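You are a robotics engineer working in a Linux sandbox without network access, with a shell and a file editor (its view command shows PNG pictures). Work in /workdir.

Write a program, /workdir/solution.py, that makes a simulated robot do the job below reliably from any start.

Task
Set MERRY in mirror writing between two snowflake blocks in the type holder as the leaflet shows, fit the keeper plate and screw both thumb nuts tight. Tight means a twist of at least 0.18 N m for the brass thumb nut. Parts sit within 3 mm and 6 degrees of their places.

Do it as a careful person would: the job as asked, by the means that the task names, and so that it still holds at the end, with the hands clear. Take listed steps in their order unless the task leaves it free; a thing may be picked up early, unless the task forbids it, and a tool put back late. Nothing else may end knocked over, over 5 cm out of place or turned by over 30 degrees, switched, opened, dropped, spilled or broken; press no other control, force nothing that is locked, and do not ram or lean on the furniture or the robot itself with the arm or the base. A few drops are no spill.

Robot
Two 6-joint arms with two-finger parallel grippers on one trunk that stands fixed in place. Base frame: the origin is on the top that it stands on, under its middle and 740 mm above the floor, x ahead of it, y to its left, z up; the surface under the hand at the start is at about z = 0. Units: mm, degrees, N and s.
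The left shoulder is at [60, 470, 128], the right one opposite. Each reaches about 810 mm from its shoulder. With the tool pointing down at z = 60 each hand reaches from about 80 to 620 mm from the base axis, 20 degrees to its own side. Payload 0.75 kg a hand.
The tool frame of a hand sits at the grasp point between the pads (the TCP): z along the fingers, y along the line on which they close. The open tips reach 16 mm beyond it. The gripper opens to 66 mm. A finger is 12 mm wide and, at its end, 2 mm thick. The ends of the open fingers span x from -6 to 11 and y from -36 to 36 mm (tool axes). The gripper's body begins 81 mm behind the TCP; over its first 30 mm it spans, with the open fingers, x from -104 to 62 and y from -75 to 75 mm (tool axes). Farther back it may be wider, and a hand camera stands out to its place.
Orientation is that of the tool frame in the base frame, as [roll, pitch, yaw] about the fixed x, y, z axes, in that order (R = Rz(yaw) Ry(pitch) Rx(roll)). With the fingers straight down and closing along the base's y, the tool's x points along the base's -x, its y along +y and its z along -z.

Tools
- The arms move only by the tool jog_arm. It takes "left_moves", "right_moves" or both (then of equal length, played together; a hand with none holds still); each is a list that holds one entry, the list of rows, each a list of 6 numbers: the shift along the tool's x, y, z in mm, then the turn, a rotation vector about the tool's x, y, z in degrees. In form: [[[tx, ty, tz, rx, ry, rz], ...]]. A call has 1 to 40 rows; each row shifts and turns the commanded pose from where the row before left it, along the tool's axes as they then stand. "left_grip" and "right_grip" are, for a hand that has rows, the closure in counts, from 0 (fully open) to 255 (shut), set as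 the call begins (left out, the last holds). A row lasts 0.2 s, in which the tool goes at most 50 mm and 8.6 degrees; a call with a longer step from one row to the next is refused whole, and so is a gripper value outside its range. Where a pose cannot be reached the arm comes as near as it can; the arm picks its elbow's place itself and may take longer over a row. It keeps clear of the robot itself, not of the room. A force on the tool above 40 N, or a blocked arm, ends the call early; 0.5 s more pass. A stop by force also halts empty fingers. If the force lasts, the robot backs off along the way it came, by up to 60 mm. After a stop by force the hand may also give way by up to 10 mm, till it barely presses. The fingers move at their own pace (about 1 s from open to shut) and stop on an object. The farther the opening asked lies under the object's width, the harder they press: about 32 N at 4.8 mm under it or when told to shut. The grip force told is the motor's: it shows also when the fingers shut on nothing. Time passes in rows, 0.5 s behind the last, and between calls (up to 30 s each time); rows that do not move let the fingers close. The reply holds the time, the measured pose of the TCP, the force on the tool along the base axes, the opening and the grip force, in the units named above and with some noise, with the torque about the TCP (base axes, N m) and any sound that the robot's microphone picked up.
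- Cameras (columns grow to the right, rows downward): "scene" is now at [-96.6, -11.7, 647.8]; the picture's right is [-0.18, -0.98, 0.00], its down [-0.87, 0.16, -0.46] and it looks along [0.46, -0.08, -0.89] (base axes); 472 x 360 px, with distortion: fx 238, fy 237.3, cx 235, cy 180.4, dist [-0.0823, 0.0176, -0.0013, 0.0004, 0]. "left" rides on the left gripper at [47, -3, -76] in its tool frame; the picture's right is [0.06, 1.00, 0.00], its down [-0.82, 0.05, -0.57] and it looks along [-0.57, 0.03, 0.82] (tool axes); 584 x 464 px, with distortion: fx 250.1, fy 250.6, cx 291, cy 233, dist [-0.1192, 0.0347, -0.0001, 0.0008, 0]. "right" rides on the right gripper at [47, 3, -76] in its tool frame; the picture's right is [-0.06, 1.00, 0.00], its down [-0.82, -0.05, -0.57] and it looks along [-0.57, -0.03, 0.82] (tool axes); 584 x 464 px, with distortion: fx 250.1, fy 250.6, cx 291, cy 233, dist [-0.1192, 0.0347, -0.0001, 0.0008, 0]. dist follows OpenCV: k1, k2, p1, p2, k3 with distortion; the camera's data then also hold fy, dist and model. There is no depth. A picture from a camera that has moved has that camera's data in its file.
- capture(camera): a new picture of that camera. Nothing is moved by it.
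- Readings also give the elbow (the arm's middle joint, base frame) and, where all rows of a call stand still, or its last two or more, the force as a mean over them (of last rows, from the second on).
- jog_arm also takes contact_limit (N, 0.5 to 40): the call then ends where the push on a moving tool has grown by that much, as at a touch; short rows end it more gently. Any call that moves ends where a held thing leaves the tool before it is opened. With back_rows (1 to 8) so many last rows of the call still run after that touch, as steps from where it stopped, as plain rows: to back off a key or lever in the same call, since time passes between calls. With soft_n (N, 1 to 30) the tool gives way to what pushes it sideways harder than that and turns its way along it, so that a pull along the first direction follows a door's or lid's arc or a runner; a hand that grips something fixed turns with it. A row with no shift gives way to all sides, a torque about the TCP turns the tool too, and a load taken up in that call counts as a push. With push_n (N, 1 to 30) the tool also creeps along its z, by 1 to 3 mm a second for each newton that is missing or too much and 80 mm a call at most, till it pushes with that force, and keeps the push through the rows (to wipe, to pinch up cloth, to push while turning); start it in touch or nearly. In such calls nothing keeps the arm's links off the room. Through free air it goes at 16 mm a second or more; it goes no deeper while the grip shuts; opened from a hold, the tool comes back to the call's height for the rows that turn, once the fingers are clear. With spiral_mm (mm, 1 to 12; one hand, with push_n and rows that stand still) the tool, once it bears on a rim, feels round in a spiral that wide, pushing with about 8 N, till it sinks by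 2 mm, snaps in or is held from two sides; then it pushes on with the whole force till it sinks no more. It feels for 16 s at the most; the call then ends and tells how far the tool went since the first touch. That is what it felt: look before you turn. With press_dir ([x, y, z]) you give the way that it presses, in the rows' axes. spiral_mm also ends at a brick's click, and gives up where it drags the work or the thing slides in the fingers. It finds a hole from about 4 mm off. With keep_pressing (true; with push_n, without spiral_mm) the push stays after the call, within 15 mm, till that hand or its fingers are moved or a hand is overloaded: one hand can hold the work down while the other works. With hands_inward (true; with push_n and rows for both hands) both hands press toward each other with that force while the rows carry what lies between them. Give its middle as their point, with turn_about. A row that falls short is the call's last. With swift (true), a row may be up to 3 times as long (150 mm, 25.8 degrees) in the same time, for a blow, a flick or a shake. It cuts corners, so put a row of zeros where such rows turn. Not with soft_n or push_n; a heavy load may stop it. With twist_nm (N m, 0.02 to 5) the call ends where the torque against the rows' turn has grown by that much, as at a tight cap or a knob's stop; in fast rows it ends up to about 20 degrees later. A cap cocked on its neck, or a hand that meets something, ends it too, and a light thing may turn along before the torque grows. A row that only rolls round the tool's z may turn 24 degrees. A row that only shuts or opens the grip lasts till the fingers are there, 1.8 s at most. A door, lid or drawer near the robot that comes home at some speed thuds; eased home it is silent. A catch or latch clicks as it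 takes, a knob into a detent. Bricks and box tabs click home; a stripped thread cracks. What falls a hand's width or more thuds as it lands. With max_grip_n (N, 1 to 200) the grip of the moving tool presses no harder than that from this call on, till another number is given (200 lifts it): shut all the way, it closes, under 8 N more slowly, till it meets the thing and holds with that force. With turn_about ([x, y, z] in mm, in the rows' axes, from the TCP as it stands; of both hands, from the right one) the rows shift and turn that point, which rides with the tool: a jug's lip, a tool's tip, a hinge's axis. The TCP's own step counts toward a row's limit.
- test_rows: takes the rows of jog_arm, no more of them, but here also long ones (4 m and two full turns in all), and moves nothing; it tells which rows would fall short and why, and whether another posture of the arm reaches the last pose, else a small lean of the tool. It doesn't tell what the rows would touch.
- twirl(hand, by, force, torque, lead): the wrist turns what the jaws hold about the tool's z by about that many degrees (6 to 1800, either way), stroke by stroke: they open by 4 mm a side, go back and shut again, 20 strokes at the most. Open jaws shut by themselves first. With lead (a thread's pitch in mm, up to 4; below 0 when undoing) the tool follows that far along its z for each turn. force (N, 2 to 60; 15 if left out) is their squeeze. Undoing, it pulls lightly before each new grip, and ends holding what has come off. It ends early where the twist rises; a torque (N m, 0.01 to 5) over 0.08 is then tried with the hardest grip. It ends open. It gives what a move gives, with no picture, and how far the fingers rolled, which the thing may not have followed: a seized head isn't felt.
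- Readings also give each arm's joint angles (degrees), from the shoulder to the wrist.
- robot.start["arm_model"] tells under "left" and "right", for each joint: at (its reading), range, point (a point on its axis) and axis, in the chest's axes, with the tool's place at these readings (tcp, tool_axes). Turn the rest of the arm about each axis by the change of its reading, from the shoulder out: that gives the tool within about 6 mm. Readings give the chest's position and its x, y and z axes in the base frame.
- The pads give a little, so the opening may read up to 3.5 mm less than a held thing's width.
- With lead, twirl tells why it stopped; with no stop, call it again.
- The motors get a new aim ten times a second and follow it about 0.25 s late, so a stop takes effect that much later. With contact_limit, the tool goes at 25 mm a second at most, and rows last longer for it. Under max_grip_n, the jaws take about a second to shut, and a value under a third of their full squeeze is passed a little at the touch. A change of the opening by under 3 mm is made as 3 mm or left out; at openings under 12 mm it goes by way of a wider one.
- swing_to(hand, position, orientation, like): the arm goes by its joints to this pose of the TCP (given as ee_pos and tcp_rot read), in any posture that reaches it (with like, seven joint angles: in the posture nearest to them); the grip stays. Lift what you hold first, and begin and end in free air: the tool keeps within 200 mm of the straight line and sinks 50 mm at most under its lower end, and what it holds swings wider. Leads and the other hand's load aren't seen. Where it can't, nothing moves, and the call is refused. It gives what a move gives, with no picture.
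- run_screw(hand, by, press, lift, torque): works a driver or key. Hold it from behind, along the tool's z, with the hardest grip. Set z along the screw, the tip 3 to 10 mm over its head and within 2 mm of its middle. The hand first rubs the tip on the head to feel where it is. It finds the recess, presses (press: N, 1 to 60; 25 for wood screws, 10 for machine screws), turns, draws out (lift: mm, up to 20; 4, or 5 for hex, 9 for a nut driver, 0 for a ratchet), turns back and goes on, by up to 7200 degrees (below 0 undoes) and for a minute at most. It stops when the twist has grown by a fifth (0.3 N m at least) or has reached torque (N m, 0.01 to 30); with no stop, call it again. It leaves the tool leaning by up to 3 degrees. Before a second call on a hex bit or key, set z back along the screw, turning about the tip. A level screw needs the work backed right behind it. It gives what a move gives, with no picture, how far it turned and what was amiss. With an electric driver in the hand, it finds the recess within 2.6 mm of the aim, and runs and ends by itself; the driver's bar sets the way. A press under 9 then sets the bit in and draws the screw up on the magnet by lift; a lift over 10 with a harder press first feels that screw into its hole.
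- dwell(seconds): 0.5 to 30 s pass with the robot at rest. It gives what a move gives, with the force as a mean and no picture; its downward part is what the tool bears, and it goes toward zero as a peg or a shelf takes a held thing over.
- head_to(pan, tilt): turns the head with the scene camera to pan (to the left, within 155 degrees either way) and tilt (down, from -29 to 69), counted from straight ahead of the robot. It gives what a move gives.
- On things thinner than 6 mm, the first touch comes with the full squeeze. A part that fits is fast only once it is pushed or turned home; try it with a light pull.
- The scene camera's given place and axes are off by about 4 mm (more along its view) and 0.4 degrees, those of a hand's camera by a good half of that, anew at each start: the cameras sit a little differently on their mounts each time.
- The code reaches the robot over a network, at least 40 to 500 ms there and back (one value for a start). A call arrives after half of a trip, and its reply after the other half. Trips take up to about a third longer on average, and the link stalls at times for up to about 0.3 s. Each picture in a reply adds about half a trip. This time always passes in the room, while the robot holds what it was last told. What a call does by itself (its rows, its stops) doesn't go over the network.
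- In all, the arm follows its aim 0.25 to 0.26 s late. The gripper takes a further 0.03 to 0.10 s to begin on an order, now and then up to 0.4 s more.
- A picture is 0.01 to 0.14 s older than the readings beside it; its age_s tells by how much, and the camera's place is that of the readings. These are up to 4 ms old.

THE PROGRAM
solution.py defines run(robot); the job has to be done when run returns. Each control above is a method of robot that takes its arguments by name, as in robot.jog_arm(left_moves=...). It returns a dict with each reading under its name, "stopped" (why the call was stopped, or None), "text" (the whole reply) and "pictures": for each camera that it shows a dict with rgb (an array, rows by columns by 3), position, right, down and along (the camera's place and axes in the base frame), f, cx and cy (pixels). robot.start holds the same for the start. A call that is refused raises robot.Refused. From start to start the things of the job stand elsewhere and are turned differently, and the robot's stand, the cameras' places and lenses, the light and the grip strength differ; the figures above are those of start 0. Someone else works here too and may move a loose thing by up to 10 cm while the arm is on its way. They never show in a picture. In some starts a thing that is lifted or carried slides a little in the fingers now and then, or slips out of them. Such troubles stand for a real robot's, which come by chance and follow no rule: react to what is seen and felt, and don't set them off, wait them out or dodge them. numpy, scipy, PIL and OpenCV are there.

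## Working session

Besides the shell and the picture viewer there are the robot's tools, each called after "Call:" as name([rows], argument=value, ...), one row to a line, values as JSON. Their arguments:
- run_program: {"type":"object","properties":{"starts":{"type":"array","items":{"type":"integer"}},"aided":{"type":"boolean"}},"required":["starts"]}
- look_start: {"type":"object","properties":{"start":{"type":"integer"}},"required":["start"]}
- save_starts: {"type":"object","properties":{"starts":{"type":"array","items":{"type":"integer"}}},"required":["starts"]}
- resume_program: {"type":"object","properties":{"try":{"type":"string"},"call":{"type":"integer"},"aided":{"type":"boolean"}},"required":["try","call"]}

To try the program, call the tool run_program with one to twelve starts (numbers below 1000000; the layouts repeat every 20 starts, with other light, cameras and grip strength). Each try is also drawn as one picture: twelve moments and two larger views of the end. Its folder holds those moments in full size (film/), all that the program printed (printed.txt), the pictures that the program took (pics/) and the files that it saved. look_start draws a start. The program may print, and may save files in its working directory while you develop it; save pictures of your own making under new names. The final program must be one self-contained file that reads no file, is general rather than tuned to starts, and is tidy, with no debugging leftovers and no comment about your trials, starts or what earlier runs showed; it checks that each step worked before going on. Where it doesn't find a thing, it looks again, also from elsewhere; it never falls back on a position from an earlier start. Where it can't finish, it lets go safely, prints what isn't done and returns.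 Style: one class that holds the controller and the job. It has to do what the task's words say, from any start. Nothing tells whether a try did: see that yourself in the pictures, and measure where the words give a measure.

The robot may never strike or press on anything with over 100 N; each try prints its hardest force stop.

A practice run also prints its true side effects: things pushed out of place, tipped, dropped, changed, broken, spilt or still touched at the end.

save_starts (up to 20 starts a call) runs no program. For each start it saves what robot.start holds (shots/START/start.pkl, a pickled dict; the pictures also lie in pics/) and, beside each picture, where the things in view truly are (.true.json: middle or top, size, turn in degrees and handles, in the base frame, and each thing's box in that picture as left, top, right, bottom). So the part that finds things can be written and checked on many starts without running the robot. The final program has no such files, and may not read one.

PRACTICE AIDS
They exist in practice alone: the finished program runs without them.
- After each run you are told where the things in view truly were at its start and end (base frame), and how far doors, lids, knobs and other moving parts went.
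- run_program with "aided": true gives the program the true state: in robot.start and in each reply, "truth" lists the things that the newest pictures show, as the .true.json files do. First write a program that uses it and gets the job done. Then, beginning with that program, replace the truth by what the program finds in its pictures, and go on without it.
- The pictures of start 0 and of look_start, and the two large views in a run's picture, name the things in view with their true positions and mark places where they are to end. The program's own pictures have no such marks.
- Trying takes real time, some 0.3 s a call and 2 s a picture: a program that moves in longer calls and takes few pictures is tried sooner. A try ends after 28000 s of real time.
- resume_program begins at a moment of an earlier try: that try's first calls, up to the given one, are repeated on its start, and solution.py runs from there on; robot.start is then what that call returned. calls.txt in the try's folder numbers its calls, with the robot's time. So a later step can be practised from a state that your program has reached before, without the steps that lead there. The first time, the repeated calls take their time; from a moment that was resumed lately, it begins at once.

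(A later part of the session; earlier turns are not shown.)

Call:
run_program(starts=[2,1,10], aided=true)

```text
start 2: the program ran to its end; ended at 172 s after 128 calls; force stops 10, the hardest at 43 N; side effects: none; picture: runs/012_start2/film.png
truly, at the start (base frame, mm): snowflake type block middle [291.0, 158.0, 20.0], turned -131.0 degrees; letter m type block middle [176.0, 214.0, 20.0], turned 123.0 degrees; letter e type block middle [350.0, 200.0, 20.0], turned -90.0 degrees; letter r type block middle [164.0, 96.0, 20.0], turned -90.0 degrees; letter r type block middle [350.0, 148.0, 20.0], turned -90.0 degrees; letter y type block middle [226.0, 200.0, 20.0], turned -90.0 degrees; snowflake type block middle [178.0, 142.0, 20.0], turned 17.0 degrees; keeper plate middle [355.0, -100.0, 23.0], turned -90.0 degrees; brass thumb nut middle [280.0, -275.0, 16.0], turned -90.0 degrees; brass thumb nut middle [210.0, -275.0, 16.0], turned -90.0 degrees; letter n type block middle [288.0, 200.0, 20.0], turned -90.0 degrees; iron type holder middle [250.0, -60.0, 26.0], turned -90.0 degrees; letter l type block middle [226.0, 148.0, 20.0], turned -90.0 degrees; type project board middle [250.0, -60.0, 10.0], turned -90.0 degrees; leaflet middle [519.0, 9.0, 133.0], turned -88.0 degrees
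truly, at the end (base frame, mm): snowflake type block middle [251.0, -106.0, 26.0], turned -89.0 degrees; letter m type block middle [176.0, 214.0, 20.0], turned 123.0 degrees; letter e type block middle [350.0, 200.0, 20.0], turned -90.0 degrees; letter r type block middle [164.0, 96.0, 20.0], turned -90.0 degrees; letter r type block middle [350.0, 148.0, 20.0], turned -90.0 degrees; letter y type block middle [226.0, 200.0, 20.0], turned -90.0 degrees; snowflake type block middle [251.0, -54.0, 26.0], turned 90.0 degrees; keeper plate middle [355.0, -100.0, 23.0], turned -90.0 degrees; brass thumb nut middle [280.0, -275.0, 16.0], turned -90.0 degrees; brass thumb nut middle [210.0, -275.0, 16.0], turned -90.0 degrees; iron type holder middle [251.0, -61.0, 26.0], turned -90.0 degrees; type project board middle [250.0, -60.0, 10.0], turned -90.0 degrees; letter l type block middle [226.0, 148.0, 20.0], turned -90.0 degrees; letter n type block middle [288.0, 200.0, 20.0], turned -90.0 degrees; leaflet middle [519.0, 9.0, 133.0], turned -88.0 degrees; tin middle [125.0, -655.0, 12.0], turned -90.0 degrees

start 1: the program ran to its end; ended at 246 s after 204 calls; force stops 0; side effects: none; picture: runs/012_start1/film.png
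truly, at the start (base frame, mm): snowflake type block middle [388.0, 198.0, 20.0], turned -90.0 degrees; letter m type block middle [264.0, 250.0, 20.0], turned -90.0 degrees; letter e type block middle [435.0, 257.0, 20.0], turned -13.0 degrees; letter r type block middle [264.0, 146.0, 20.0], turned -90.0 degrees; letter r type block middle [450.0, 198.0, 20.0], turned -90.0 degrees; letter y type block middle [326.0, 250.0, 20.0], turned -90.0 degrees; snowflake type block middle [264.0, 198.0, 20.0], turned -90.0 degrees; keeper plate middle [455.0, -50.0, 23.0], turned -90.0 degrees; brass thumb nut middle [380.0, -225.0, 16.0], turned -90.0 degrees; brass thumb nut middle [310.0, -225.0, 16.0], turned -90.0 degrees; letter n type block middle [388.0, 250.0, 20.0], turned -90.0 degrees; letter l type block middle [326.0, 198.0, 20.0], turned -90.0 degrees; tin middle [225.0, -605.0, 12.0], turned -90.0 degrees; iron type holder middle [350.0, -10.0, 26.0], turned -90.0 degrees; type project board middle [350.0, -10.0, 10.0], turned -90.0 degrees; leaflet middle [622.0, -75.0, 133.0], turned -88.0 degrees
truly, at the end (base frame, mm): snowflake type block middle [350.0, -77.0, 26.0], turned -90.0 degrees; letter m type block middle [350.0, -55.0, 26.0], turned -90.0 degrees; letter e type block middle [350.0, -33.0, 26.0], turned -90.0 degrees; letter r type block middle [350.0, 11.0, 26.0], turned -90.0 degrees; letter r type block middle [350.0, -11.0, 26.0], turned -90.0 degrees; letter y type block middle [350.0, 32.0, 26.0], turned -90.0 degrees; snowflake type block middle [350.0, 55.0, 26.0], turned -90.0 degrees; keeper plate middle [455.0, -50.0, 23.0], turned -90.0 degrees; brass thumb nut middle [380.0, -225.0, 16.0], turned -90.0 degrees; brass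 thumb nut middle [310.0, -225.0, 16.0], turned -90.0 degrees; tin middle [225.0, -605.0, 12.0], turned -90.0 degrees; letter n type block middle [388.0, 250.0, 20.0], turned -90.0 degrees; snowman middle [130.0, -600.0, 31.0], turned -90.0 degrees; letter l type block middle [326.0, 198.0, 20.0], turned -90.0 degrees; cube middle [35.0, -605.0, 18.0], turned -78.0 degrees

start 10: the program ran to its end; ended at 369 s after 274 calls; force stops 11, the hardest at 47 N; side effects: ty r is still touched; picture: runs/012_start10/film.png
truly, at the start (base frame, mm): snowflake type block middle [288.0, 148.0, 20.0], turned -90.0 degrees; letter m type block middle [164.0, 200.0, 20.0], turned -90.0 degrees; letter e type block middle [342.0, 212.0, 20.0], turned 127.0 degrees; letter r type block middle [164.0, 96.0, 20.0], turned -90.0 degrees; letter r type block middle [350.0, 148.0, 20.0], turned -90.0 degrees; letter y type block middle [226.0, 200.0, 20.0], turned -90.0 degrees; snowflake type block middle [164.0, 148.0, 20.0], turned -90.0 degrees; keeper plate middle [355.0, -100.0, 23.0], turned -90.0 degrees; brass thumb nut middle [280.0, -275.0, 16.0], turned -90.0 degrees; brass thumb nut middle [210.0, -275.0, 16.0], turned -90.0 degrees; leaflet middle [526.0, -99.0, 133.0], turned -86.0 degrees; iron type holder middle [250.0, -60.0, 26.0], turned -90.0 degrees; type project board middle [250.0, -60.0, 10.0], turned -90.0 degrees; letter n type block middle [288.0, 200.0, 20.0], turned -90.0 degrees; letter l type block middle [226.0, 148.0, 20.0], turned -90.0 degrees
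truly, at the end (base frame, mm): snowflake type block middle [288.0, 148.0, 20.0], turned -90.0 degrees; letter m type block middle [250.0, -106.0, 26.0], turned -90.0 degrees; letter e type block middle [250.0, -84.0, 26.0], turned -89.0 degrees; letter r type block middle [250.0, -38.0, 26.0], turned -90.0 degrees; letter r type block middle [309.0, 37.0, 128.0], turned -92.0 degrees; letter y type block middle [226.0, 200.0, 20.0], turned -90.0 degrees; snowflake type block middle [250.0, -127.0, 26.0], turned -90.0 degrees; keeper plate middle [355.0, -100.0, 23.0], turned -90.0 degrees; brass thumb nut middle [280.0, -275.0, 16.0], turned -90.0 degrees; brass thumb nut middle [210.0, -275.0, 16.0], turned -90.0 degrees; iron type holder middle [250.0, -61.0, 26.0], turned -90.0 degrees; type project board middle [250.0, -60.0, 10.0], turned -90.0 degrees; letter l type block middle [226.0, 148.0, 20.0], turned -90.0 degrees; letter n type block middle [288.0, 200.0, 20.0], turned -90.0 degrees; leaflet middle [526.0, -99.0, 133.0], turned -86.0 degrees; tin middle [125.0, -655.0, 12.0], turned -90.0 degrees
```

```bash
cd /workdir && for f in runs/012_start*/out.txt; do echo $f; grep -v "face\|hold\|over\|dip" $f; done
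```

```text
runs/012_start1/out.txt
[8 v-1] LOOK 0 [11.2  2.   2.9 -2.   3.   1. ] (array([12, 11]), array([934.5, 821.4])) 1 [350.6  -9.7  -0.5] (np.int64(59), np.float64(1.0), np.float64(0.39097924686860586))
[11 v0] LOOK 1 [ 0.4  1.6  2.1 -0.2 -0.1  0. ] (array([12, 11]), array([1761.8, 1644.2])) 1 [347.7  -8.7  -0.6] (np.int64(50), np.float64(1.0), np.float64(0.4037412029794389))
[17 v3] grip snowflake 20.90 True 0.93 [-0.2  0.4  2.3 -0.2 -0.1  0.3]
[26 v5]   wall [-0.4 -0.7  2.8 -0.2  0.3 -0.1]
[27 v5]   flat [-0.6  2.2  1.7  0.2 -1.6 -0.1]
[28 v5] LOOK 6 [ 0.4 -0.2  0.2 -0.  -0.  -0. ] (array([12, 13]), array([1739., 1730.])) 1 [345.5  -9.2  -0.2] (np.int64(27), np.float64(1.0), np.float64(0.36189565774552224))
[28 v6]   seen [-0.2  2.1  1.9  0.2 -1.6 -0.1]
[29 v6]   slid [-0.6  0.2  1.5  0.2 -1.6 -0.3]
[32 v7]   seat snowflake True 0.96 [-0.3  0.1 -0.7  0.   0.  -0.3]
[42 v10] grip M 20.90 True 0.94 [-0.2  0.1  0.5 -0.2 -0.1  0. ]
[53 v12]   wall [ 0.4 -1.9  4.5  1.1  0.3 -0.1]
[54 v12]   flat [-0.6  1.   2.8 -0.8 -1.8  0.1]
[55 v13]   seen [-0.3  1.1  2.7 -0.8 -1.8  0.1]
[56 v13]   slid [ 0.1  0.2  1.  -0.7 -1.6  0.1]
[59 v14]   seat M True 0.96 [-0.4 -0.   1.1  0.   0.  -0.1]
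[70 v17] grip E 20.90 True 0.90 [ 0.2 -0.2  0.9  0.   0.3  0.3]
[80 v19]   wall [-0.2  0.4  1.3  0.5 -0.2 -0.1]
[81 v19]   flat [-0.8  1.1  3.1 -0.  -1.5 -0.2]
[82 v20]   seen [-0.3  1.3  3.   0.  -1.6 -0.2]
[83 v20]   slid [-0.5 -0.3  1.9 -0.  -1.4 -0.2]
[86 v21]   seat E True 0.97 [-0.4 -0.2  2.1  0.   0.  -0.1]
[96 v24] grip R 20.90 True 0.94 [ 0.   0.8  0.3 -0.  -0.   0.1]
[105 v26]   wall [ 0.4 -0.   2.6  0.1  0.1 -0. ]
[106 v26]   flat [-0.   2.6  2.3  0.  -1.6 -0.4]
[107 v27]   seen [-0.   2.5  1.8 -0.  -1.6 -0.4]
[109 v27]   slid [-0.2  0.   0.9  0.1 -1.2 -0.2]
[112 v28]   seat R True 0.97 [-0.4  0.1  0.8  0.   0.   0.4]
[130 v35] grip R 20.90 True 0.93 [-0.1 -0.4  1.1  0.3 -0.1  0.4]
[136 v36] LOOK 37 [ 0.3 -0.1  0.  -0.1 -0.1 -0.1] (array([12, 13]), array([2044.7, 2015.3])) 1 [344.9  -8.8   0. ] (np.int64(46), np.float64(1.0), np.float64(0.3049549475737411))
[142 v37]   wall [-0.  -1.7  4.2  0.3  0.3 -0. ]
[143 v37]   flat [-0.5  0.5  2.6 -0.6 -1.6  0. ]
[144 v38]   seen [-0.2  0.6  2.5 -0.6 -1.6  0. ]
[146 v38]   slid [-0.3  0.3  1.  -0.5 -1.4  0. ]
[149 v39]   seat R True 0.97 [-0.3  0.2  1.   0.   0.   0.3]
[159 v42] grip Y 20.90 True 0.95 [-0.2  0.6  0.3  0.  -0.1  0.6]
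[168 v44]   wall [-0.2 -0.7  2.9 -0.2 -0.1 -0. ]
[169 v44]   flat [-0.2  2.   2.4  0.1 -1.5 -0.5]
[170 v45]   seen [-0.3  1.8  2.2  0.1 -1.5 -0.6]
[171 v45]   slid [-0.6  0.4  0.8  0.2 -1.3 -0.5]
[174 v46]   seat Y True 0.98 [-0.4  0.4  0.6  0.   0.  -0.3]
[184 v49] grip snowflake 20.90 True 0.92 [-0.1 -0.3  0.9 -0.1  0.1 -0. ]
[190 v50] LOOK 51 [ 0.1 -0.3 -0.2  0.  -0.  -0. ] (array([12, 13]), array([1922.6, 1893.4])) 1 [344.8  -8.8   0.1] (np.int64(44), np.float64(1.0), np.float64(0.3372963923853926))
[195 v51]   wall [ 1.4 -1.1  3.9  0.7  0.3  0. ]
[196 v51]   wall [ 0.9 -1.1  3.6  0.8  0.3 -0.1]
[197 v51]   wall [-0.5 -0.4  2.2  0.9  0.4  0.1]
[198 v51]   flat [-0.7 -0.5  3.4 -1.  -2.3 -0. ]
[199 v51] LOOK 52 [ 0.3  0.3  0.1 -0.   0.  -0.1] (array([12, 13]), array([2011.8, 1982.8])) 1 [344.8  -8.8   0. ] (np.int64(42), np.float64(1.0), np.float64(0.36448772972317395))
[199 v52]   seen [-0.4 -0.2  3.5 -1.1 -2.3 -0.1]
[199 v52]   slid [-0.4 -0.2  3.5 -1.1 -2.3 -0.1]
[202 v53]   seat snowflake True 0.96 [-0.5  0.  -1.   0.   0.   0.2]
runs/012_start10/out.txt
[8 v-1] LOOK 0 [-8.2  8.8 -2.9  2.4  2.3  0.5] (array([12, 17]), array([875.9, 662.9])) 1 [241.3 -57.2  -0.7] (np.int64(44), np.float64(1.0), np.float64(0.4160587363210031))
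[23 v6] grip snowflake 20.80 True 0.93 [-0.2  0.9  0.7 -0.1 -0.3  0.1]
[27 v6] LOOK 7 [ 5.5  0.8 -0.1  0.1 -0.4  1. ] (array([12, 13]), array([1528.8, 1425.1])) 1 [240.5 -58.7   2.6] (np.int64(37), np.float64(1.0), np.float64(0.34381828261836256))
[29 v7] LOOK 8 [-0.4  0.3  0.1  0.   0.1 -0.1] (array([12, 13]), array([1552.4, 1550. ])) 1 [240.5 -58.5   2.6] (np.int64(28), np.float64(1.0), np.float64(0.40176303898368626))
[37 v8]   wall [ 0.6  0.3  4.6  0.7  0.3 -0.3]
[38 v8]   wall [-0.7 -1.3  5.2  0.5  0.2 -0.3]
[39 v8]   flat [-0.2  1.6  0.9  0.  -1.7 -0.2]
[40 v8] LOOK 9 [ 0.1  0.3 -0.3  0.1  0.1  0. ] (array([12, 13]), array([1828.9, 1817. ])) 1 [240.5 -58.4   2.5] (np.int64(25), np.float64(1.0), np.float64(0.33352131025680154))
[40 v9]   seen [-0.2  1.9  0.6  0.2 -1.6 -0.2]
[41 v9]   slid [-0.3  0.1  0.7  0.1 -1.6 -0.3]
[44 v10]   seat snowflake True 0.96 [-0.3  0.3  0.2  0.   0.  -0.2]
[54 v13] grip M 20.80 True 0.92 [-0.2 -0.2  0.  -0.4 -0.2  0.3]
[58 v13] LOOK 14 [ 2.3 -0.6 -1.1 -0.6 -0.2  0.4] (array([12, 13]), array([1702.8, 1640. ])) 1 [240.9 -58.3   2.7] (np.int64(39), np.float64(1.0), np.float64(0.2848285301798659))
[65 v15]   wall [ 0.1 -1.9  3.7  0.6 -0.  -0.4]
[66 v15]   flat [-0.2  2.9  1.  -0.3 -1.4 -0.2]
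[67 v15] LOOK 16 [-0.   0.5 -0.6  0.1  0.1  0.1] (array([12, 11]), array([2024.8, 2004.9])) 1 [240.8 -58.3   2.6] (np.int64(27), np.float64(1.0), np.float64(0.3557125804001993))
[67 v16]   seen [-0.2  3.5  0.4 -0.2 -1.3 -0.2]
[68 v16]   slid [-0.5 -0.1  0.1 -0.2 -1.2 -0. ]
[71 v17]   seat M True 0.96 [-0.4  0.4  0.9  0.   0.  -0.1]
[81 v20] grip E 20.80 True 0.90 [ 0.4 -0.7  1.3  0.1 -0.2 -0.1]
[100 v24] grip E 20.80 True 0.94 [-0.1 -1.   2.   0.1 -0.1  0.4]
[104 v24] LOOK 25 [-0.1 -1.4  3.  -0.7  0.4 -0.1] (array([12, 11]), array([1827.2, 1783.3])) 1 [240.8 -58.2   2.9] (np.int64(39), np.float64(0.9880952380952381), np.float64(0.2891663335857234))
[112 v26]   wall [ 2.7 -1.2  4.1 -0.1 -0.5 -0. ]
[113 v26]   wall [ 1.8 -1.3  3.8 -0.  -0.6  0.1]
[114 v26]   wall [-0.1 -0.8  2.8 -0.1 -0.6  0.4]
[115 v26]   flat [-0.4  3.8  4.  -0.4 -1.7 -0.2]
[116 v27]   seen [-0.6  4.7  3.4 -0.2 -1.6 -0.3]
[122 v27]   slid [-0.2 -2.   2.9 -0.3 -1.2 -0.5]
[125 v28]   seat E True 0.98 [-0.6 -0.3  3.   0.   0.   0.1]
[135 v31] grip R 20.80 True 0.93 [-0.1 -1.   0.5 -0.2 -0.2  0.6]
[146 v33]   wall [ 2.2 -0.5  5.  -0.2  0.1 -0. ]
[147 v33]   wall [ 2.  -1.1  5.  -0.2  0.   0.1]
[148 v33]   wall [-0.1 -2.9  3.5 -0.1 -0.  -0.1]
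[149 v33]   flat [-0.7  0.1  4.7 -0.7 -1.7  0.1]
[150 v34]   seen [-0.5  1.   4.  -0.5 -1.6  0.1]
[160 v35]   wall [ 0.3 -1.6  3.1 -0.9 -0.  -0.4]
[161 v35]   flat [-0.1  1.3  4.1 -0.6 -1.5  0.1]
[162 v36]   seen [-0.4  2.3  4.  -0.5 -1.5  0.1]
[172 v37]   wall [ 2.1 -1.5  4.3 -1.3 -0.6 -0.2]
[173 v37]   wall [ 1.5 -1.5  4.2 -1.4 -0.8 -0.1]
[174 v37]   wall [ 0.2 -0.9  3.3 -1.3 -0.7  0.2]
[175 v37]   flat [-0.1  3.   4.4 -0.7 -2.1  0.2]
[176 v38]   seen [-0.5  3.9  4.1 -0.6 -2.1  0.1]
[182 v39]   wall [ 0.1 -1.2  2.9 -1.2  0.4 -0.2]
[183 v39]   flat [-0.4  2.1  4.5 -0.6 -1.8 -0.2]
[184 v40]   seen [-0.4  2.5  4.1 -0.4 -1.7 -0.2]
[187 v41]   seat R True 0.00 [0. 0. 0. 0. 0. 0.]
[191 v41] LOOK 42 [-0.3  1.9 -2.5  0.6  0.3 -0.1] (array([12, 11]), array([1887.1, 1756.9])) 1 [240.7 -58.3   2.9] (np.int64(50), np.float64(1.0), np.float64(0.3155693034696206))
[197 v44] grip R 20.80 True 0.94 [ 0.1  0.2  0.7  0.4  0.3 -0. ]
[201 v44] LOOK 45 [ 0.  -1.3  3.1 -0.7  0.1  0. ] (array([12, 11]), array([1873.4, 1823.4])) 1 [240.7 -58.3   2.9] (np.int64(41), np.float64(1.0), np.float64(0.3480459709026541))
[207 v46] !! jog_arm stopped in row 2 (left hand): the force on the tool passed its limit at 40 N (the readings are from after the stop); the commanded pose is now the measured one ['stops so far: 1, the hardest at 40 N', 'stopped in row 2 (left hand): the force on the tool passed its limit at 40 N (the readings are from after the stop); the commanded pose is now the measured one']
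[211 v46] !! jog_arm stopped in row 2 (left hand): the force on the tool passed its limit at 47 N (the readings are from after the stop); the commanded pose is now the measured one ['stops so far: 2, the hardest at 47 N', 'stopped in row 2 (left hand): the force on the tool passed its limit at 47 N (the readings are from after the stop); the commanded pose is now the measured one']
[211 v46]   wall [ 4.  -6.1 21.  -3.9 -1.2 -0.3]
[212 v46]   wall [ 4.9 -7.3 21.1 -6.6 -2.3 -0. ]
[213 v46]   wall [ 5.2 -8.1 21.  -8.6 -3.1  0.2]
[214 v46]   flat [ 3.4 -6.3 22.2 -2.6 -2.   0.8]
[215 v47]   seen [ 3.2 -5.2 21.9 -2.4 -2.   0.8]
[216 v47] !! jog_arm stopped in row 3 (left hand): the force on the tool passed its limit at 40 N (the readings are from after the stop); the commanded pose is now the measured one ['stops so far: 3, the hardest at 47 N', 'stopped in row 3 (left hand): the force on the tool passed its limit at 40 N (the readings are from after the stop); the commanded pose is now the measured one']
[222 v48] !! jog_arm stopped in row 2 (left hand): the force on the tool passed its limit at 40 N (the readings are from after the stop); the commanded pose is now the measured one ['stops so far: 4, the hardest at 47 N', 'stopped in row 2 (left hand): the force on the tool passed its limit at 40 N (the readings are from after the stop); the commanded pose is now the measured one']
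[225 v48] !! jog_arm stopped in row 2 (left hand): the force on the tool passed its limit at 47 N (the readings are from after the stop); the commanded pose is now the measured one ['stops so far: 5, the hardest at 47 N', 'stopped in row 2 (left hand): the force on the tool passed its limit at 47 N (the readings are from after the stop); the commanded pose is now the measured one']
[225 v48]   wall [ 4.5 -7.2 21.3 -6.2 -2.6  0.3]
[226 v48]   wall [ 5.3 -9.5 21.3 -8.9 -3.6  0.5]
[227 v48]   wall [  5.7  -9.7  21.2 -11.   -4.5   0.4]
[228 v48]   flat [ 2.4 -6.4 21.7 -2.7 -1.8  0.8]
[229 v49]   seen [ 2.2 -5.5 21.9 -2.5 -1.9  0.8]
[230 v49] !! jog_arm stopped in row 3 (left hand): the force on the tool passed its limit at 40 N (the readings are from after the stop); the commanded pose is now the measured one ['stops so far: 6, the hardest at 47 N', 'stopped in row 3 (left hand): the force on the tool passed its limit at 40 N (the readings are from after the stop); the commanded pose is now the measured one']
[235 v50] !! jog_arm stopped in row 2 (left hand): the force on the tool passed its limit at 43 N (the readings are from after the stop); the commanded pose is now the measured one ['stops so far: 7, the hardest at 47 N', 'stopped in row 2 (left hand): the force on the tool passed its limit at 43 N (the readings are from after the stop); the commanded pose is now the measured one']
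[239 v50] !! jog_arm stopped in row 2 (left hand): the force on the tool passed its limit at 46 N (the readings are from after the stop); the commanded pose is now the measured one ['stops so far: 8, the hardest at 47 N', 'stopped in row 2 (left hand): the force on the tool passed its limit at 46 N (the readings are from after the stop); the commanded pose is now the measured one']
[239 v50]   wall [ 3.5 -9.6 21.9 -5.2 -3.  -0.3]
[240 v50]   wall [ 3.9 -9.3 21.7 -7.5 -3.5 -0.2]
[241 v50]   wall [ 4.5 -8.5 21.6 -9.5 -4.2 -0.2]
[242 v50]   flat [ 3.  -3.7 22.2 -2.2 -1.9  0.4]
[243 v51]   seen [ 2.8 -2.8 21.9 -2.  -2.   0.4]
[246 v52] !! jog_arm stopped in row 2 (left hand): the force on the tool passed its limit at 44 N (the readings are from after the stop); the commanded pose is now the measured one ['stops so far: 9, the hardest at 47 N', 'stopped in row 2 (left hand): the force on the tool passed its limit at 44 N (the readings are from after the stop); the commanded pose is now the measured one']
[250 v52] !! jog_arm stopped in row 2 (left hand): the force on the tool passed its limit at 44 N (the readings are from after the stop); the commanded pose is now the measured one ['stops so far: 10, the hardest at 47 N', 'stopped in row 2 (left hand): the force on the tool passed its limit at 44 N (the readings are from after the stop); the commanded pose is now the measured one']
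[253 v52]   wall [ 3.6 -9.6 21.5 -6.3 -3.1 -0.6]
[254 v52] !! jog_arm stopped in row 2 (left hand): the force on the tool passed its limit at 46 N (the readings are from after the stop); the commanded pose is now the measured one ['stops so far: 11, the hardest at 47 N', 'stopped in row 2 (left hand): the force on the tool passed its limit at 46 N (the readings are from after the stop); the commanded pose is now the measured one']
[254 v52]   wall [ 3.3 -9.4 21.9 -7.  -3.4 -0.5]
[255 v52]   wall [  3.8 -10.4  20.6  -9.6  -4.2  -0.5]
[256 v52]   flat [ 1.1 -4.9 20.2 -2.1 -1.7  0.2]
[259 v54]   seat R True 0.00 [0. 0. 0. 0. 0. 0.]
[262 v54] LOOK 55 [ 1.1  2.1 -0.6  0.7  0.2  0. ] (array([12, 11]), array([1292.7, 1152.5])) 1 [240.5 -58.3   3. ] (np.int64(63), np.float64(1.0), np.float64(0.3449495715915317))
[268 v57] LOOK 58 [-0.9 -0.5  2.4 -0.9  0.3 -0.1] (array([12, 11]), array([1314.1, 1245.5])) 1 [240.3 -58.4   3.1] (np.int64(72), np.float64(1.0), np.float64(0.35533001510026535))
[270 v58] LOOK 59 [ 0.6  1.1 -2.   0.5  0.1  0.1] (array([12, 11]), array([1340.3, 1263.2])) 1 [240.3 -58.4   3.1] (np.int64(69), np.float64(1.0), np.float64(0.3086588124264755))
[274 v61] Traceback (most recent call last):
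  File "solution.py", line 1053, in run
    dev.run()
    ~~~~~~~^^
  File "solution.py", line 994, in run
    self.set_block(self.left, kind, slot)
    ~~~~~~~~~~~~~~^^^^^^^^^^^^^^^^^^^^^^^
  File "solution.py", line 970, in set_block
    held, spot = self.take_block(arm, self.search_block(arm, kind), slot)
                                      ~~~~~~~~~~~~~~~~~^^^^^^^^^^^
  File "solution.py", line 836, in search_block
    raise RuntimeError(f"the {kind} block is not in sight")
RuntimeError: the R block is not in sight

runs/012_start2/out.txt
[8 v-1] LOOK 0 [ 5.3  7.3  2.2 -1.3  3.5  2.5] (array([13, 12]), array([887. , 736.7])) 1 [249.8 -56.9  -0.4] (np.int64(13), np.float64(1.0), np.float64(0.5333712232213746))
[11 v0] LOOK 1 [-3.5  2.3 -1.1 -0.  -0.3  0. ] (array([12, 11]), array([1834.5, 1722.3])) 1 [249.1 -60.6  -1. ] (np.int64(36), np.float64(1.0), np.float64(0.31419689778762433))
[17 v3] grip snowflake 20.80 True 0.93 [ 0.2  0.3  1.4 -0.  -0.3  0.3]
[26 v5]   wall [-0.1 -0.3  2.8  0.   0.   0.1]
[27 v5]   flat [-0.2  0.6  2.3 -0.1 -1.4 -0.5]
[28 v5] LOOK 6 [ 0.1 19.3  0.2 -0.2  0.2  0. ] (array([13, 12]), array([1673.1, 1671.9])) 1 [252.7 -67.1   1.7] (np.int64(30), np.float64(1.0), np.float64(0.28676775326346443))
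[28 v6]   seen [-0.2 19.9  2.5 -0.3 -1.2 -0.5]
[29 v6] !! jog_arm stopped in row 2 (left hand): the force on the tool passed its limit at 40 N (the readings are from after the stop); the commanded pose is now the measured one ['stops so far: 1, the hardest at 40 N', 'stopped in row 2 (left hand): the force on the tool passed its limit at 40 N (the readings are from after the stop); the commanded pose is now the measured one']
[34 v6]   slid [ 1.5 -1.1  1.7  0.4 -1.3  0. ]
[37 v6] LOOK 7 [ -1.7 -17.7  -0.5  -0.1   0.2  -0. ] (array([11, 12]), array([1872.8, 1811.7])) 1 [251.3 -65.7   0.7] (np.int64(42), np.float64(1.0), np.float64(0.33298816079818516))
[37 v7]   seat snowflake True 0.32 [ -0.8   9.1 -15.3   0.    0.    0.8]
[41 v7] LOOK 8 [-6.5  4.6 -4.2  0.1 -0.   0.7] (array([12, 11]), array([2164.8, 1939.6])) 1 [251.1 -65.4   0.9] (np.int64(41), np.float64(1.0), np.float64(0.3197783983170067))
[47 v10] grip snowflake 20.80 True 0.94 [ 0.9  1.1  0.2 -0.  -0.1 -0.4]
[51 v10] LOOK 11 [ 2.2 -1.1 -0.6  0.2  0.  -0.5] (array([12, 13]), array([1570.1, 1446.8])) 1 [250.6 -64.8   0.8] (np.int64(34), np.float64(1.0), np.float64(0.2996100857710493))
[58 v12] !! jog_arm stopped in row 2 (left hand): the force on the tool passed its limit at 40 N (the readings are from after the stop); the commanded pose is now the measured one ['stops so far: 2, the hardest at 40 N', 'stopped in row 2 (left hand): the force on the tool passed its limit at 40 N (the readings are from after the stop); the commanded pose is now the measured one']
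[61 v12]   wall [ 4.3 -6.4 20.6 -5.9 -2.8  1.4]
[62 v12]   wall [ 3.7 -9.3 20.2 -7.8 -3.3  1.6]
[63 v12] !! jog_arm stopped in row 2 (left hand): the force on the tool passed its limit at 43 N (the readings are from after the stop); the commanded pose is now the measured one ['stops so far: 3, the hardest at 43 N', 'stopped in row 2 (left hand): the force on the tool passed its limit at 43 N (the readings are from after the stop); the commanded pose is now the measured one']
[63 v12]   wall [ 3.2 -9.1 22.5 -8.9 -3.7  1.8]
[64 v12]   flat [-0.8 -6.8 20.6 -3.7 -1.7 -0.5]
[65 v13]   seen [-0.8 -7.5 20.7 -3.7 -1.4 -0.5]
[69 v14] !! jog_arm stopped in row 2 (left hand): the force on the tool passed its limit at 40 N (the readings are from after the stop); the commanded pose is now the measured one ['stops so far: 4, the hardest at 43 N', 'stopped in row 2 (left hand): the force on the tool passed its limit at 40 N (the readings are from after the stop); the commanded pose is now the measured one']
[74 v14] !! jog_arm stopped in row 2 (left hand): the force on the tool passed its limit at 40 N (the readings are from after the stop); the commanded pose is now the measured one ['stops so far: 5, the hardest at 43 N', 'stopped in row 2 (left hand): the force on the tool passed its limit at 40 N (the readings are from after the stop); the commanded pose is now the measured one']
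[75 v14]   wall [ 1.3 -7.1 19.4 -4.8 -1.9 -0.5]
[76 v14]   wall [ 1.1 -7.4 19.5 -6.6 -2.4 -0.3]
[77 v14]   wall [ 0.8 -8.2 19.5 -8.5 -3.  -0.2]
[78 v14] !! jog_arm stopped in row 3 (left hand): the force on the tool passed its limit at 40 N (the readings are from after the stop); the commanded pose is now the measured one ['stops so far: 6, the hardest at 43 N', 'stopped in row 3 (left hand): the force on the tool passed its limit at 40 N (the readings are from after the stop); the commanded pose is now the measured one']
[78 v14]   flat [ 0.3 -7.6 21.2 -5.8 -5.  -0.6]
[79 v15]   seen [ 0.2 -7.9 21.1 -5.8 -4.8 -0.6]
[87 v16] !! jog_arm stopped in row 2 (left hand): the force on the tool passed its limit at 40 N (the readings are from after the stop); the commanded pose is now the measured one ['stops so far: 7, the hardest at 43 N', 'stopped in row 2 (left hand): the force on the tool passed its limit at 40 N (the readings are from after the stop); the commanded pose is now the measured one']
[89 v16]   wall [ 1.9 -6.  18.9 -4.6 -2.1 -0.1]
[90 v16]   wall [ 1.8 -7.1 19.  -6.2 -2.6  0.1]
[91 v16]   wall [ 1.6 -9.9 18.7 -8.1 -3.2  0.1]
[92 v16] !! jog_arm stopped in row 3 (left hand): the force on the tool passed its limit at 40 N (the readings are from after the stop); the commanded pose is now the measured one ['stops so far: 8, the hardest at 43 N', 'stopped in row 3 (left hand): the force on the tool passed its limit at 40 N (the readings are from after the stop); the commanded pose is now the measured one']
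[92 v16]   flat [ 1.3 -9.2 20.5 -6.2 -6.1 -0.4]
[93 v17]   seen [ 1.1 -9.9 20.7 -6.4 -6.  -0.5]
[100 v18] !! jog_arm stopped in row 2 (left hand): the force on the tool passed its limit at 40 N (the readings are from after the stop); the commanded pose is now the measured one ['stops so far: 9, the hardest at 43 N', 'stopped in row 2 (left hand): the force on the tool passed its limit at 40 N (the readings are from after the stop); the commanded pose is now the measured one']
[103 v18]   wall [ 2.1 -6.4 18.  -4.6 -2.4 -0.3]
[104 v18]   wall [ 1.6 -9.2 17.9 -6.3 -3.  -0.3]
[105 v18]   wall [ 1.5 -6.  17.6 -7.1 -3.4 -0.3]
[106 v18]   flat [-0.2 -1.  17.9 -1.5 -1.3 -1.2]
[107 v19]   seen [ 0.1 -1.5 18.1 -1.4 -1.2 -1.1]
[108 v19] !! jog_arm stopped in row 1 (left hand): the force on the tool passed its limit at 40 N (the readings are from after the stop); the commanded pose is now the measured one ['stops so far: 10, the hardest at 43 N', 'stopped in row 1 (left hand): the force on the tool passed its limit at 40 N (the readings are from after the stop); the commanded pose is now the measured one']
[110 v20]   seat snowflake True 0.00 [0. 0. 0. 0. 0. 0.]
[113 v20] LOOK 21 [-1.6  0.  -4.1 -0.4  0.2  0.2] (array([12, 11]), array([1163.1, 1018.1])) 1 [250.  -63.4   0.1] (np.int64(12), np.float64(1.0), np.float64(0.3155004373242045))
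[120 v22] LOOK 23 [-0.2 -2.   2.  -0.1  0.4 -0.1] (array([12,  7]), array([910.6, 719.9])) 4 [249.6 -62.9   0.3] (np.int64(31), np.float64(1.0), np.float64(0.3559455064838875))
[122 v23] LOOK 24 [ 1.2  2.  -0.9  0.1  0.1  0. ] (array([12, 11]), array([1374.4, 1297.3])) 1 [249.5 -62.8   0.4] (np.int64(27), np.float64(1.0), np.float64(0.3727318940786519))
[128 v27] Traceback (most recent call last):
  File "solution.py", line 1053, in run
    dev.run()
    ~~~~~~~^^
  File "solution.py", line 994, in run
    self.set_block(self.left, kind, slot)
    ~~~~~~~~~~~~~~^^^^^^^^^^^^^^^^^^^^^^^
  File "solution.py", line 970, in set_block
    held, spot = self.take_block(arm, self.search_block(arm, kind), slot)
                                      ~~~~~~~~~~~~~~~~~^^^^^^^^^^^
  File "solution.py", line 836, in search_block
    raise RuntimeError(f"the {kind} block is not in sight")
RuntimeError: the snowflake block is not in sight
```

```bash
cd /workdir && ls && cat build.sh && wc -l src/* dev.py && cat src/a_head.py src/c_init.py
```

```text
__pycache__
an1.py
an2.py
an3.py
an4.py
an5.py
build.sh
core.py
dev.py
f1.py
f2.py
f3.py
g1.py
geo.py
h1.py
kin.py
meas1.py
meas2.py
meas3.py
n1.py
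pics
runs
s1.py
s2.py
s3.py
s4.py
s5.py
shots
solution.py
src
start0
tmp
tools.py
tr.py
tv.py
tv1.py
tv2.py
tv3.py
tv4.py
tv5.py
tv6.py
tv7.py
tv8.py
vw.py
cd /workdir; cat src/a_head.py src/c_init.py src/d_arm.py src/b_vision.py src/e_job.py > core.py
cp core.py solution.py; if [ -n "$1" ]; then cat $1 >> solution.py; fi; python3 -m py_compile solution.py
  144 src/a_head.py
  405 src/b_vision.py
   32 src/c_init.py
  206 src/d_arm.py
  212 src/e_job.py
   58 dev.py
 1057 total
"""Set MERRY in mirror writing in the type holder, fit the keeper plate, tighten both thumb nuts.

Poses are 4 x 4 matrices in mm and degrees. Unless a name says otherwise they are given in the
board frame: its origin lies on the table under the middle of the holder, x points away from the
robot and y runs along the holder. A part's own frame has its origin in the middle of its underside.
The hand cameras fix themselves on the grid that is printed on the board's mat.
"""
from types import SimpleNamespace

import cv2
import numpy as np
from scipy import ndimage
from scipy.optimize import least_squares
from scipy.spatial.transform import Rotation

# The board and the holder.
MAT_HALF, MAT_Z = np.array([145.0, 310.0]), 8.0
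GRID_PITCH, GRID_ORIGIN = 20.0, np.array([4.78, -0.13])
HOLDER_HALF, RIM_Z, FLOOR_Z = np.array([32.0, 135.0]), 19.4, 14.0
STUD_Y, STUD_TOP, THREAD_PITCH = 112.0, 44.0, 1.0

# The parts.
BODY_HALF, FOOT_HALF = np.array([11.0, 10.8]), np.array([15.0, 10.8])
FOOT_TOP, FACE_TOP, GLYPH_TOP = 6.0, 21.3, 23.0
PLATE_HALF, WINDOW_HALF = np.array([24.0, 128.0]), np.array([12.0, 78.5])
PLATE_THICK, HOLE_RADIUS, REST_Z = 5.0, 3.75, 20.0
NUT_RADIUS, NUT_BORE, NUT_HEIGHT = 14.0, 3.2, 15.0

# The mirrored letters as strokes through points (right, up) on a block's face.
STROKES = {
    "M": [[(-6.9, -7), (-6.9, 7), (0, -2.8), (6.9, 7), (6.9, -7)]],
    "E": [[(-4.6, 7.3), (4.6, 7.3), (4.6, -7.3), (-4.6, -7.3)], [(4.6, 0), (-3, 0)]],
    "R": [[(4.8, -7.2), (4.8, 7.2), (-2.2, 7.2), (-4.8, 5.2), (-4.8, 2.1), (-2.5, 0), (4.8, 0)],
          [(0, 0), (-5.2, -7.2)]],
    "Y": [[(-5.7, 7.1), (0, -0.4), (5.7, 7.1)], [(0, -0.4), (0, -7.1)]],
    "N": [[(-5.4, 7), (-5.4, -7), (5.4, 7), (5.4, -7)]],
    "L": [[(4.4, 7.3), (4.4, -7.3), (-4.7, -7.3)]],
}
SNOWFLAKE = "snowflake"
LINE = [SNOWFLAKE, "M", "E", "R", "R", "Y", SNOWFLAKE]

# A finger in the tool frame: its tip's height and ends, and how it grows per mm behind the tip.
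TIP_Z, TIP_X, WIDENS, THICKENS = 16.0, (-1.9, 8.6), 0.17, 0.53
FULL_GAP = 66.0


def frame(position=(0, 0, 0), turn=(0, 0, 0)):
    """The pose with this position and this rotation vector."""
    pose = np.eye(4)
    pose[:3, :3] = cv2.Rodrigues(np.radians(np.asarray(turn, float)))[0]
    pose[:3, 3] = position
    return pose


def upright(x, y, z, yaw=0.0):
    return frame((x, y, z), (0, 0, yaw))


def downward(position, yaw, tilt=0.0):
    """A tool pose with the fingers down, tilted so that the camera swings over the tips."""
    return frame(position, (0, 0, yaw)) @ frame(turn=(0, 180 + tilt, 0))


def nudged(pose, shift=(0, 0, 0), turn=(0, 0, 0)):
    """The pose shifted, and turned about its own origin, along the axes it is given in."""
    moved = frame(pose[:3, 3] + shift, turn)
    moved[:3, :3] = moved[:3, :3] @ pose[:3, :3]
    return moved


def offset(pose, goal):
    """The shift and turn that nudge a pose onto a goal, as six numbers."""
    turn = Rotation.from_matrix(goal[:3, :3] @ pose[:3, :3].T).as_rotvec(degrees=True)
    return np.r_[goal[:3, 3] - pose[:3, 3], turn]


def placed(pose, points):
    return np.asarray(points, float) @ pose[:3, :3].T + pose[:3, 3]


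def yaw_of(pose):
    return np.degrees(np.arctan2(pose[1, 0] - pose[0, 1], pose[0, 0] + pose[1, 1]))


def lean_of(pose):
    return np.degrees(np.arccos(np.clip(pose[2, 2], -1, 1)))


def wrapped(value, period=360.0):
    return (value + period / 2) % period - period / 2


def outside(points, half):
    """How far points lie outside a centred rectangle; below zero inside."""
    return np.maximum(np.abs(points[..., 0]) - half[0], np.abs(points[..., 1]) - half[1])


def outline(corners, z, spacing):
    """Points along a closed polygon at height z, with their tangents."""
    points, tangents = [], []
    for start, end in zip(corners, np.roll(corners, -1, axis=0)):
        length = np.linalg.norm(end - start)
        shares = np.linspace(0, 1, int(length / spacing) + 3)[1:-1, None]
        points.append(start + shares * (end - start))
        tangents.append(np.tile((end - start) / length, (len(shares), 1)))
    points, tangents = np.vstack(points), np.vstack(tangents)
    return np.c_[points, np.full(len(points), z)], np.c_[tangents, np.zeros(len(points))]


def rectangle(half):
    return np.array([(1, 1), (-1, 1), (-1, -1), (1, -1)]) * half


def polygon(radius, sides):
    angles = np.arange(sides) * 2 * np.pi / sides
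    return radius * np.c_[np.cos(angles), np.sin(angles)]


def plane(low, high, step):
    """A grid of (x, y) points, x along the rows."""
    axes = [np.arange(a, b + step / 2, step) for a, b in zip(low, high)]
    return np.stack(np.meshgrid(*axes, indexing="ij"), axis=-1)


def settle(pose, misfit, spread, scale, anchor=None, rounds=6):
    """Robust least squares on a pose, held to its anchor by the spread of each of its six freedoms."""
    anchor = pose if anchor is None else anchor
    spread = np.asarray(spread, float)
    free = np.flatnonzero(spread)
    for _ in range(rounds):
        now = misfit(pose)
        slopes = np.array([(misfit(pose @ frame(step[:3], step[3:])) - now) / 0.05
                           for step in 0.05 * np.eye(6)[free]])
        weights = 1 / (scale ** 2 + now ** 2)
        pull = offset(np.eye(4), np.linalg.inv(pose) @ anchor)[free]
        hold = 1 / spread[free] ** 2
        step = np.zeros(6)
        step[free] = np.linalg.solve((slopes * weights) @ slopes.T + np.diag(hold),
                                     hold * pull - slopes @ (weights * now))
        pose = pose @ frame(step[:3], step[3:])
        if np.abs(step).max() < 0.01:
            break
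    return pose


# Friction: how far a joint's command leads it while it slides, and the share of that lost to sagging.
SLACK = np.array([0.1, 0.2, 0.45, 0.12, 0.24, 0.15])
SLACK_PER_MM, SAG, STICK = np.array([0, 0.0019, 0, 0, 0, 0]), np.array([0, 0.75, 0, 0, 0, 0]), 0.92

# How far the board's first place, the joints' readings and the arm's bending may be off.
BOARD_DOUBT, JOINT_DOUBT, FLEX = (6, 6, 2, 0.6), 2.0, np.array([1, 1, 1, 0.3, 0.3, 0.3])

# What the hand keeps clear of: the leaflet that leans behind the board, and the robot's trunk.
TRAVEL_Z, LEAFLET_X, LEAFLET_LEAN, TRUNK_RADIUS = 80.0, 168.0, 0.36, 70.0
HAND = np.array([(x, y, z) for x in np.linspace(-104, 62, 5) for y in np.linspace(-75, 75, 5) for z in (-111, -81)])

# Where the blocks go along the holder, and how a block leans while its foot enters.
SLOTS = (-66.3, -44.5, -22.8, -1.1, 20.6, 42.3, 65.2)
ENTRY_LEAN, BLOCK_GAP = 8.0, 36.0


class TypeSetter:
    """The controller of both arms and their cameras, and the job that they do."""

    def __init__(self, robot):
        self.robot = robot
        self.loose = []
        self.board = np.eye(4)
        self.left, self.right = self.new_arm("left", slice(4, 10)), self.new_arm("right", slice(10, 16))
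        self.errors, self.doubt = np.zeros(16), np.diag(np.r_[BOARD_DOUBT, np.full(12, JOINT_DOUBT)] ** 2)
        self.fields = {kind: self.glyph_field(kind) for kind in [*STROKES, SNOWFLAKE]}
        nut = [outline(polygon(NUT_RADIUS, 12), NUT_HEIGHT, 3), outline(polygon(NUT_BORE, 16)[::-1], NUT_HEIGHT, 3)]
        plate = [outline(rectangle(PLATE_HALF), PLATE_THICK, 4), outline(rectangle(WINDOW_HALF)[::-1], PLATE_THICK, 3)]
        plate += [outline(polygon(HOLE_RADIUS, 16)[::-1] + (0, y), PLATE_THICK, 3) for y in (-STUD_Y, STUD_Y)]
        self.nut_edges, self.plate_edges = ([np.vstack(part) for part in zip(*edges)] for edges in (nut, plate))
```

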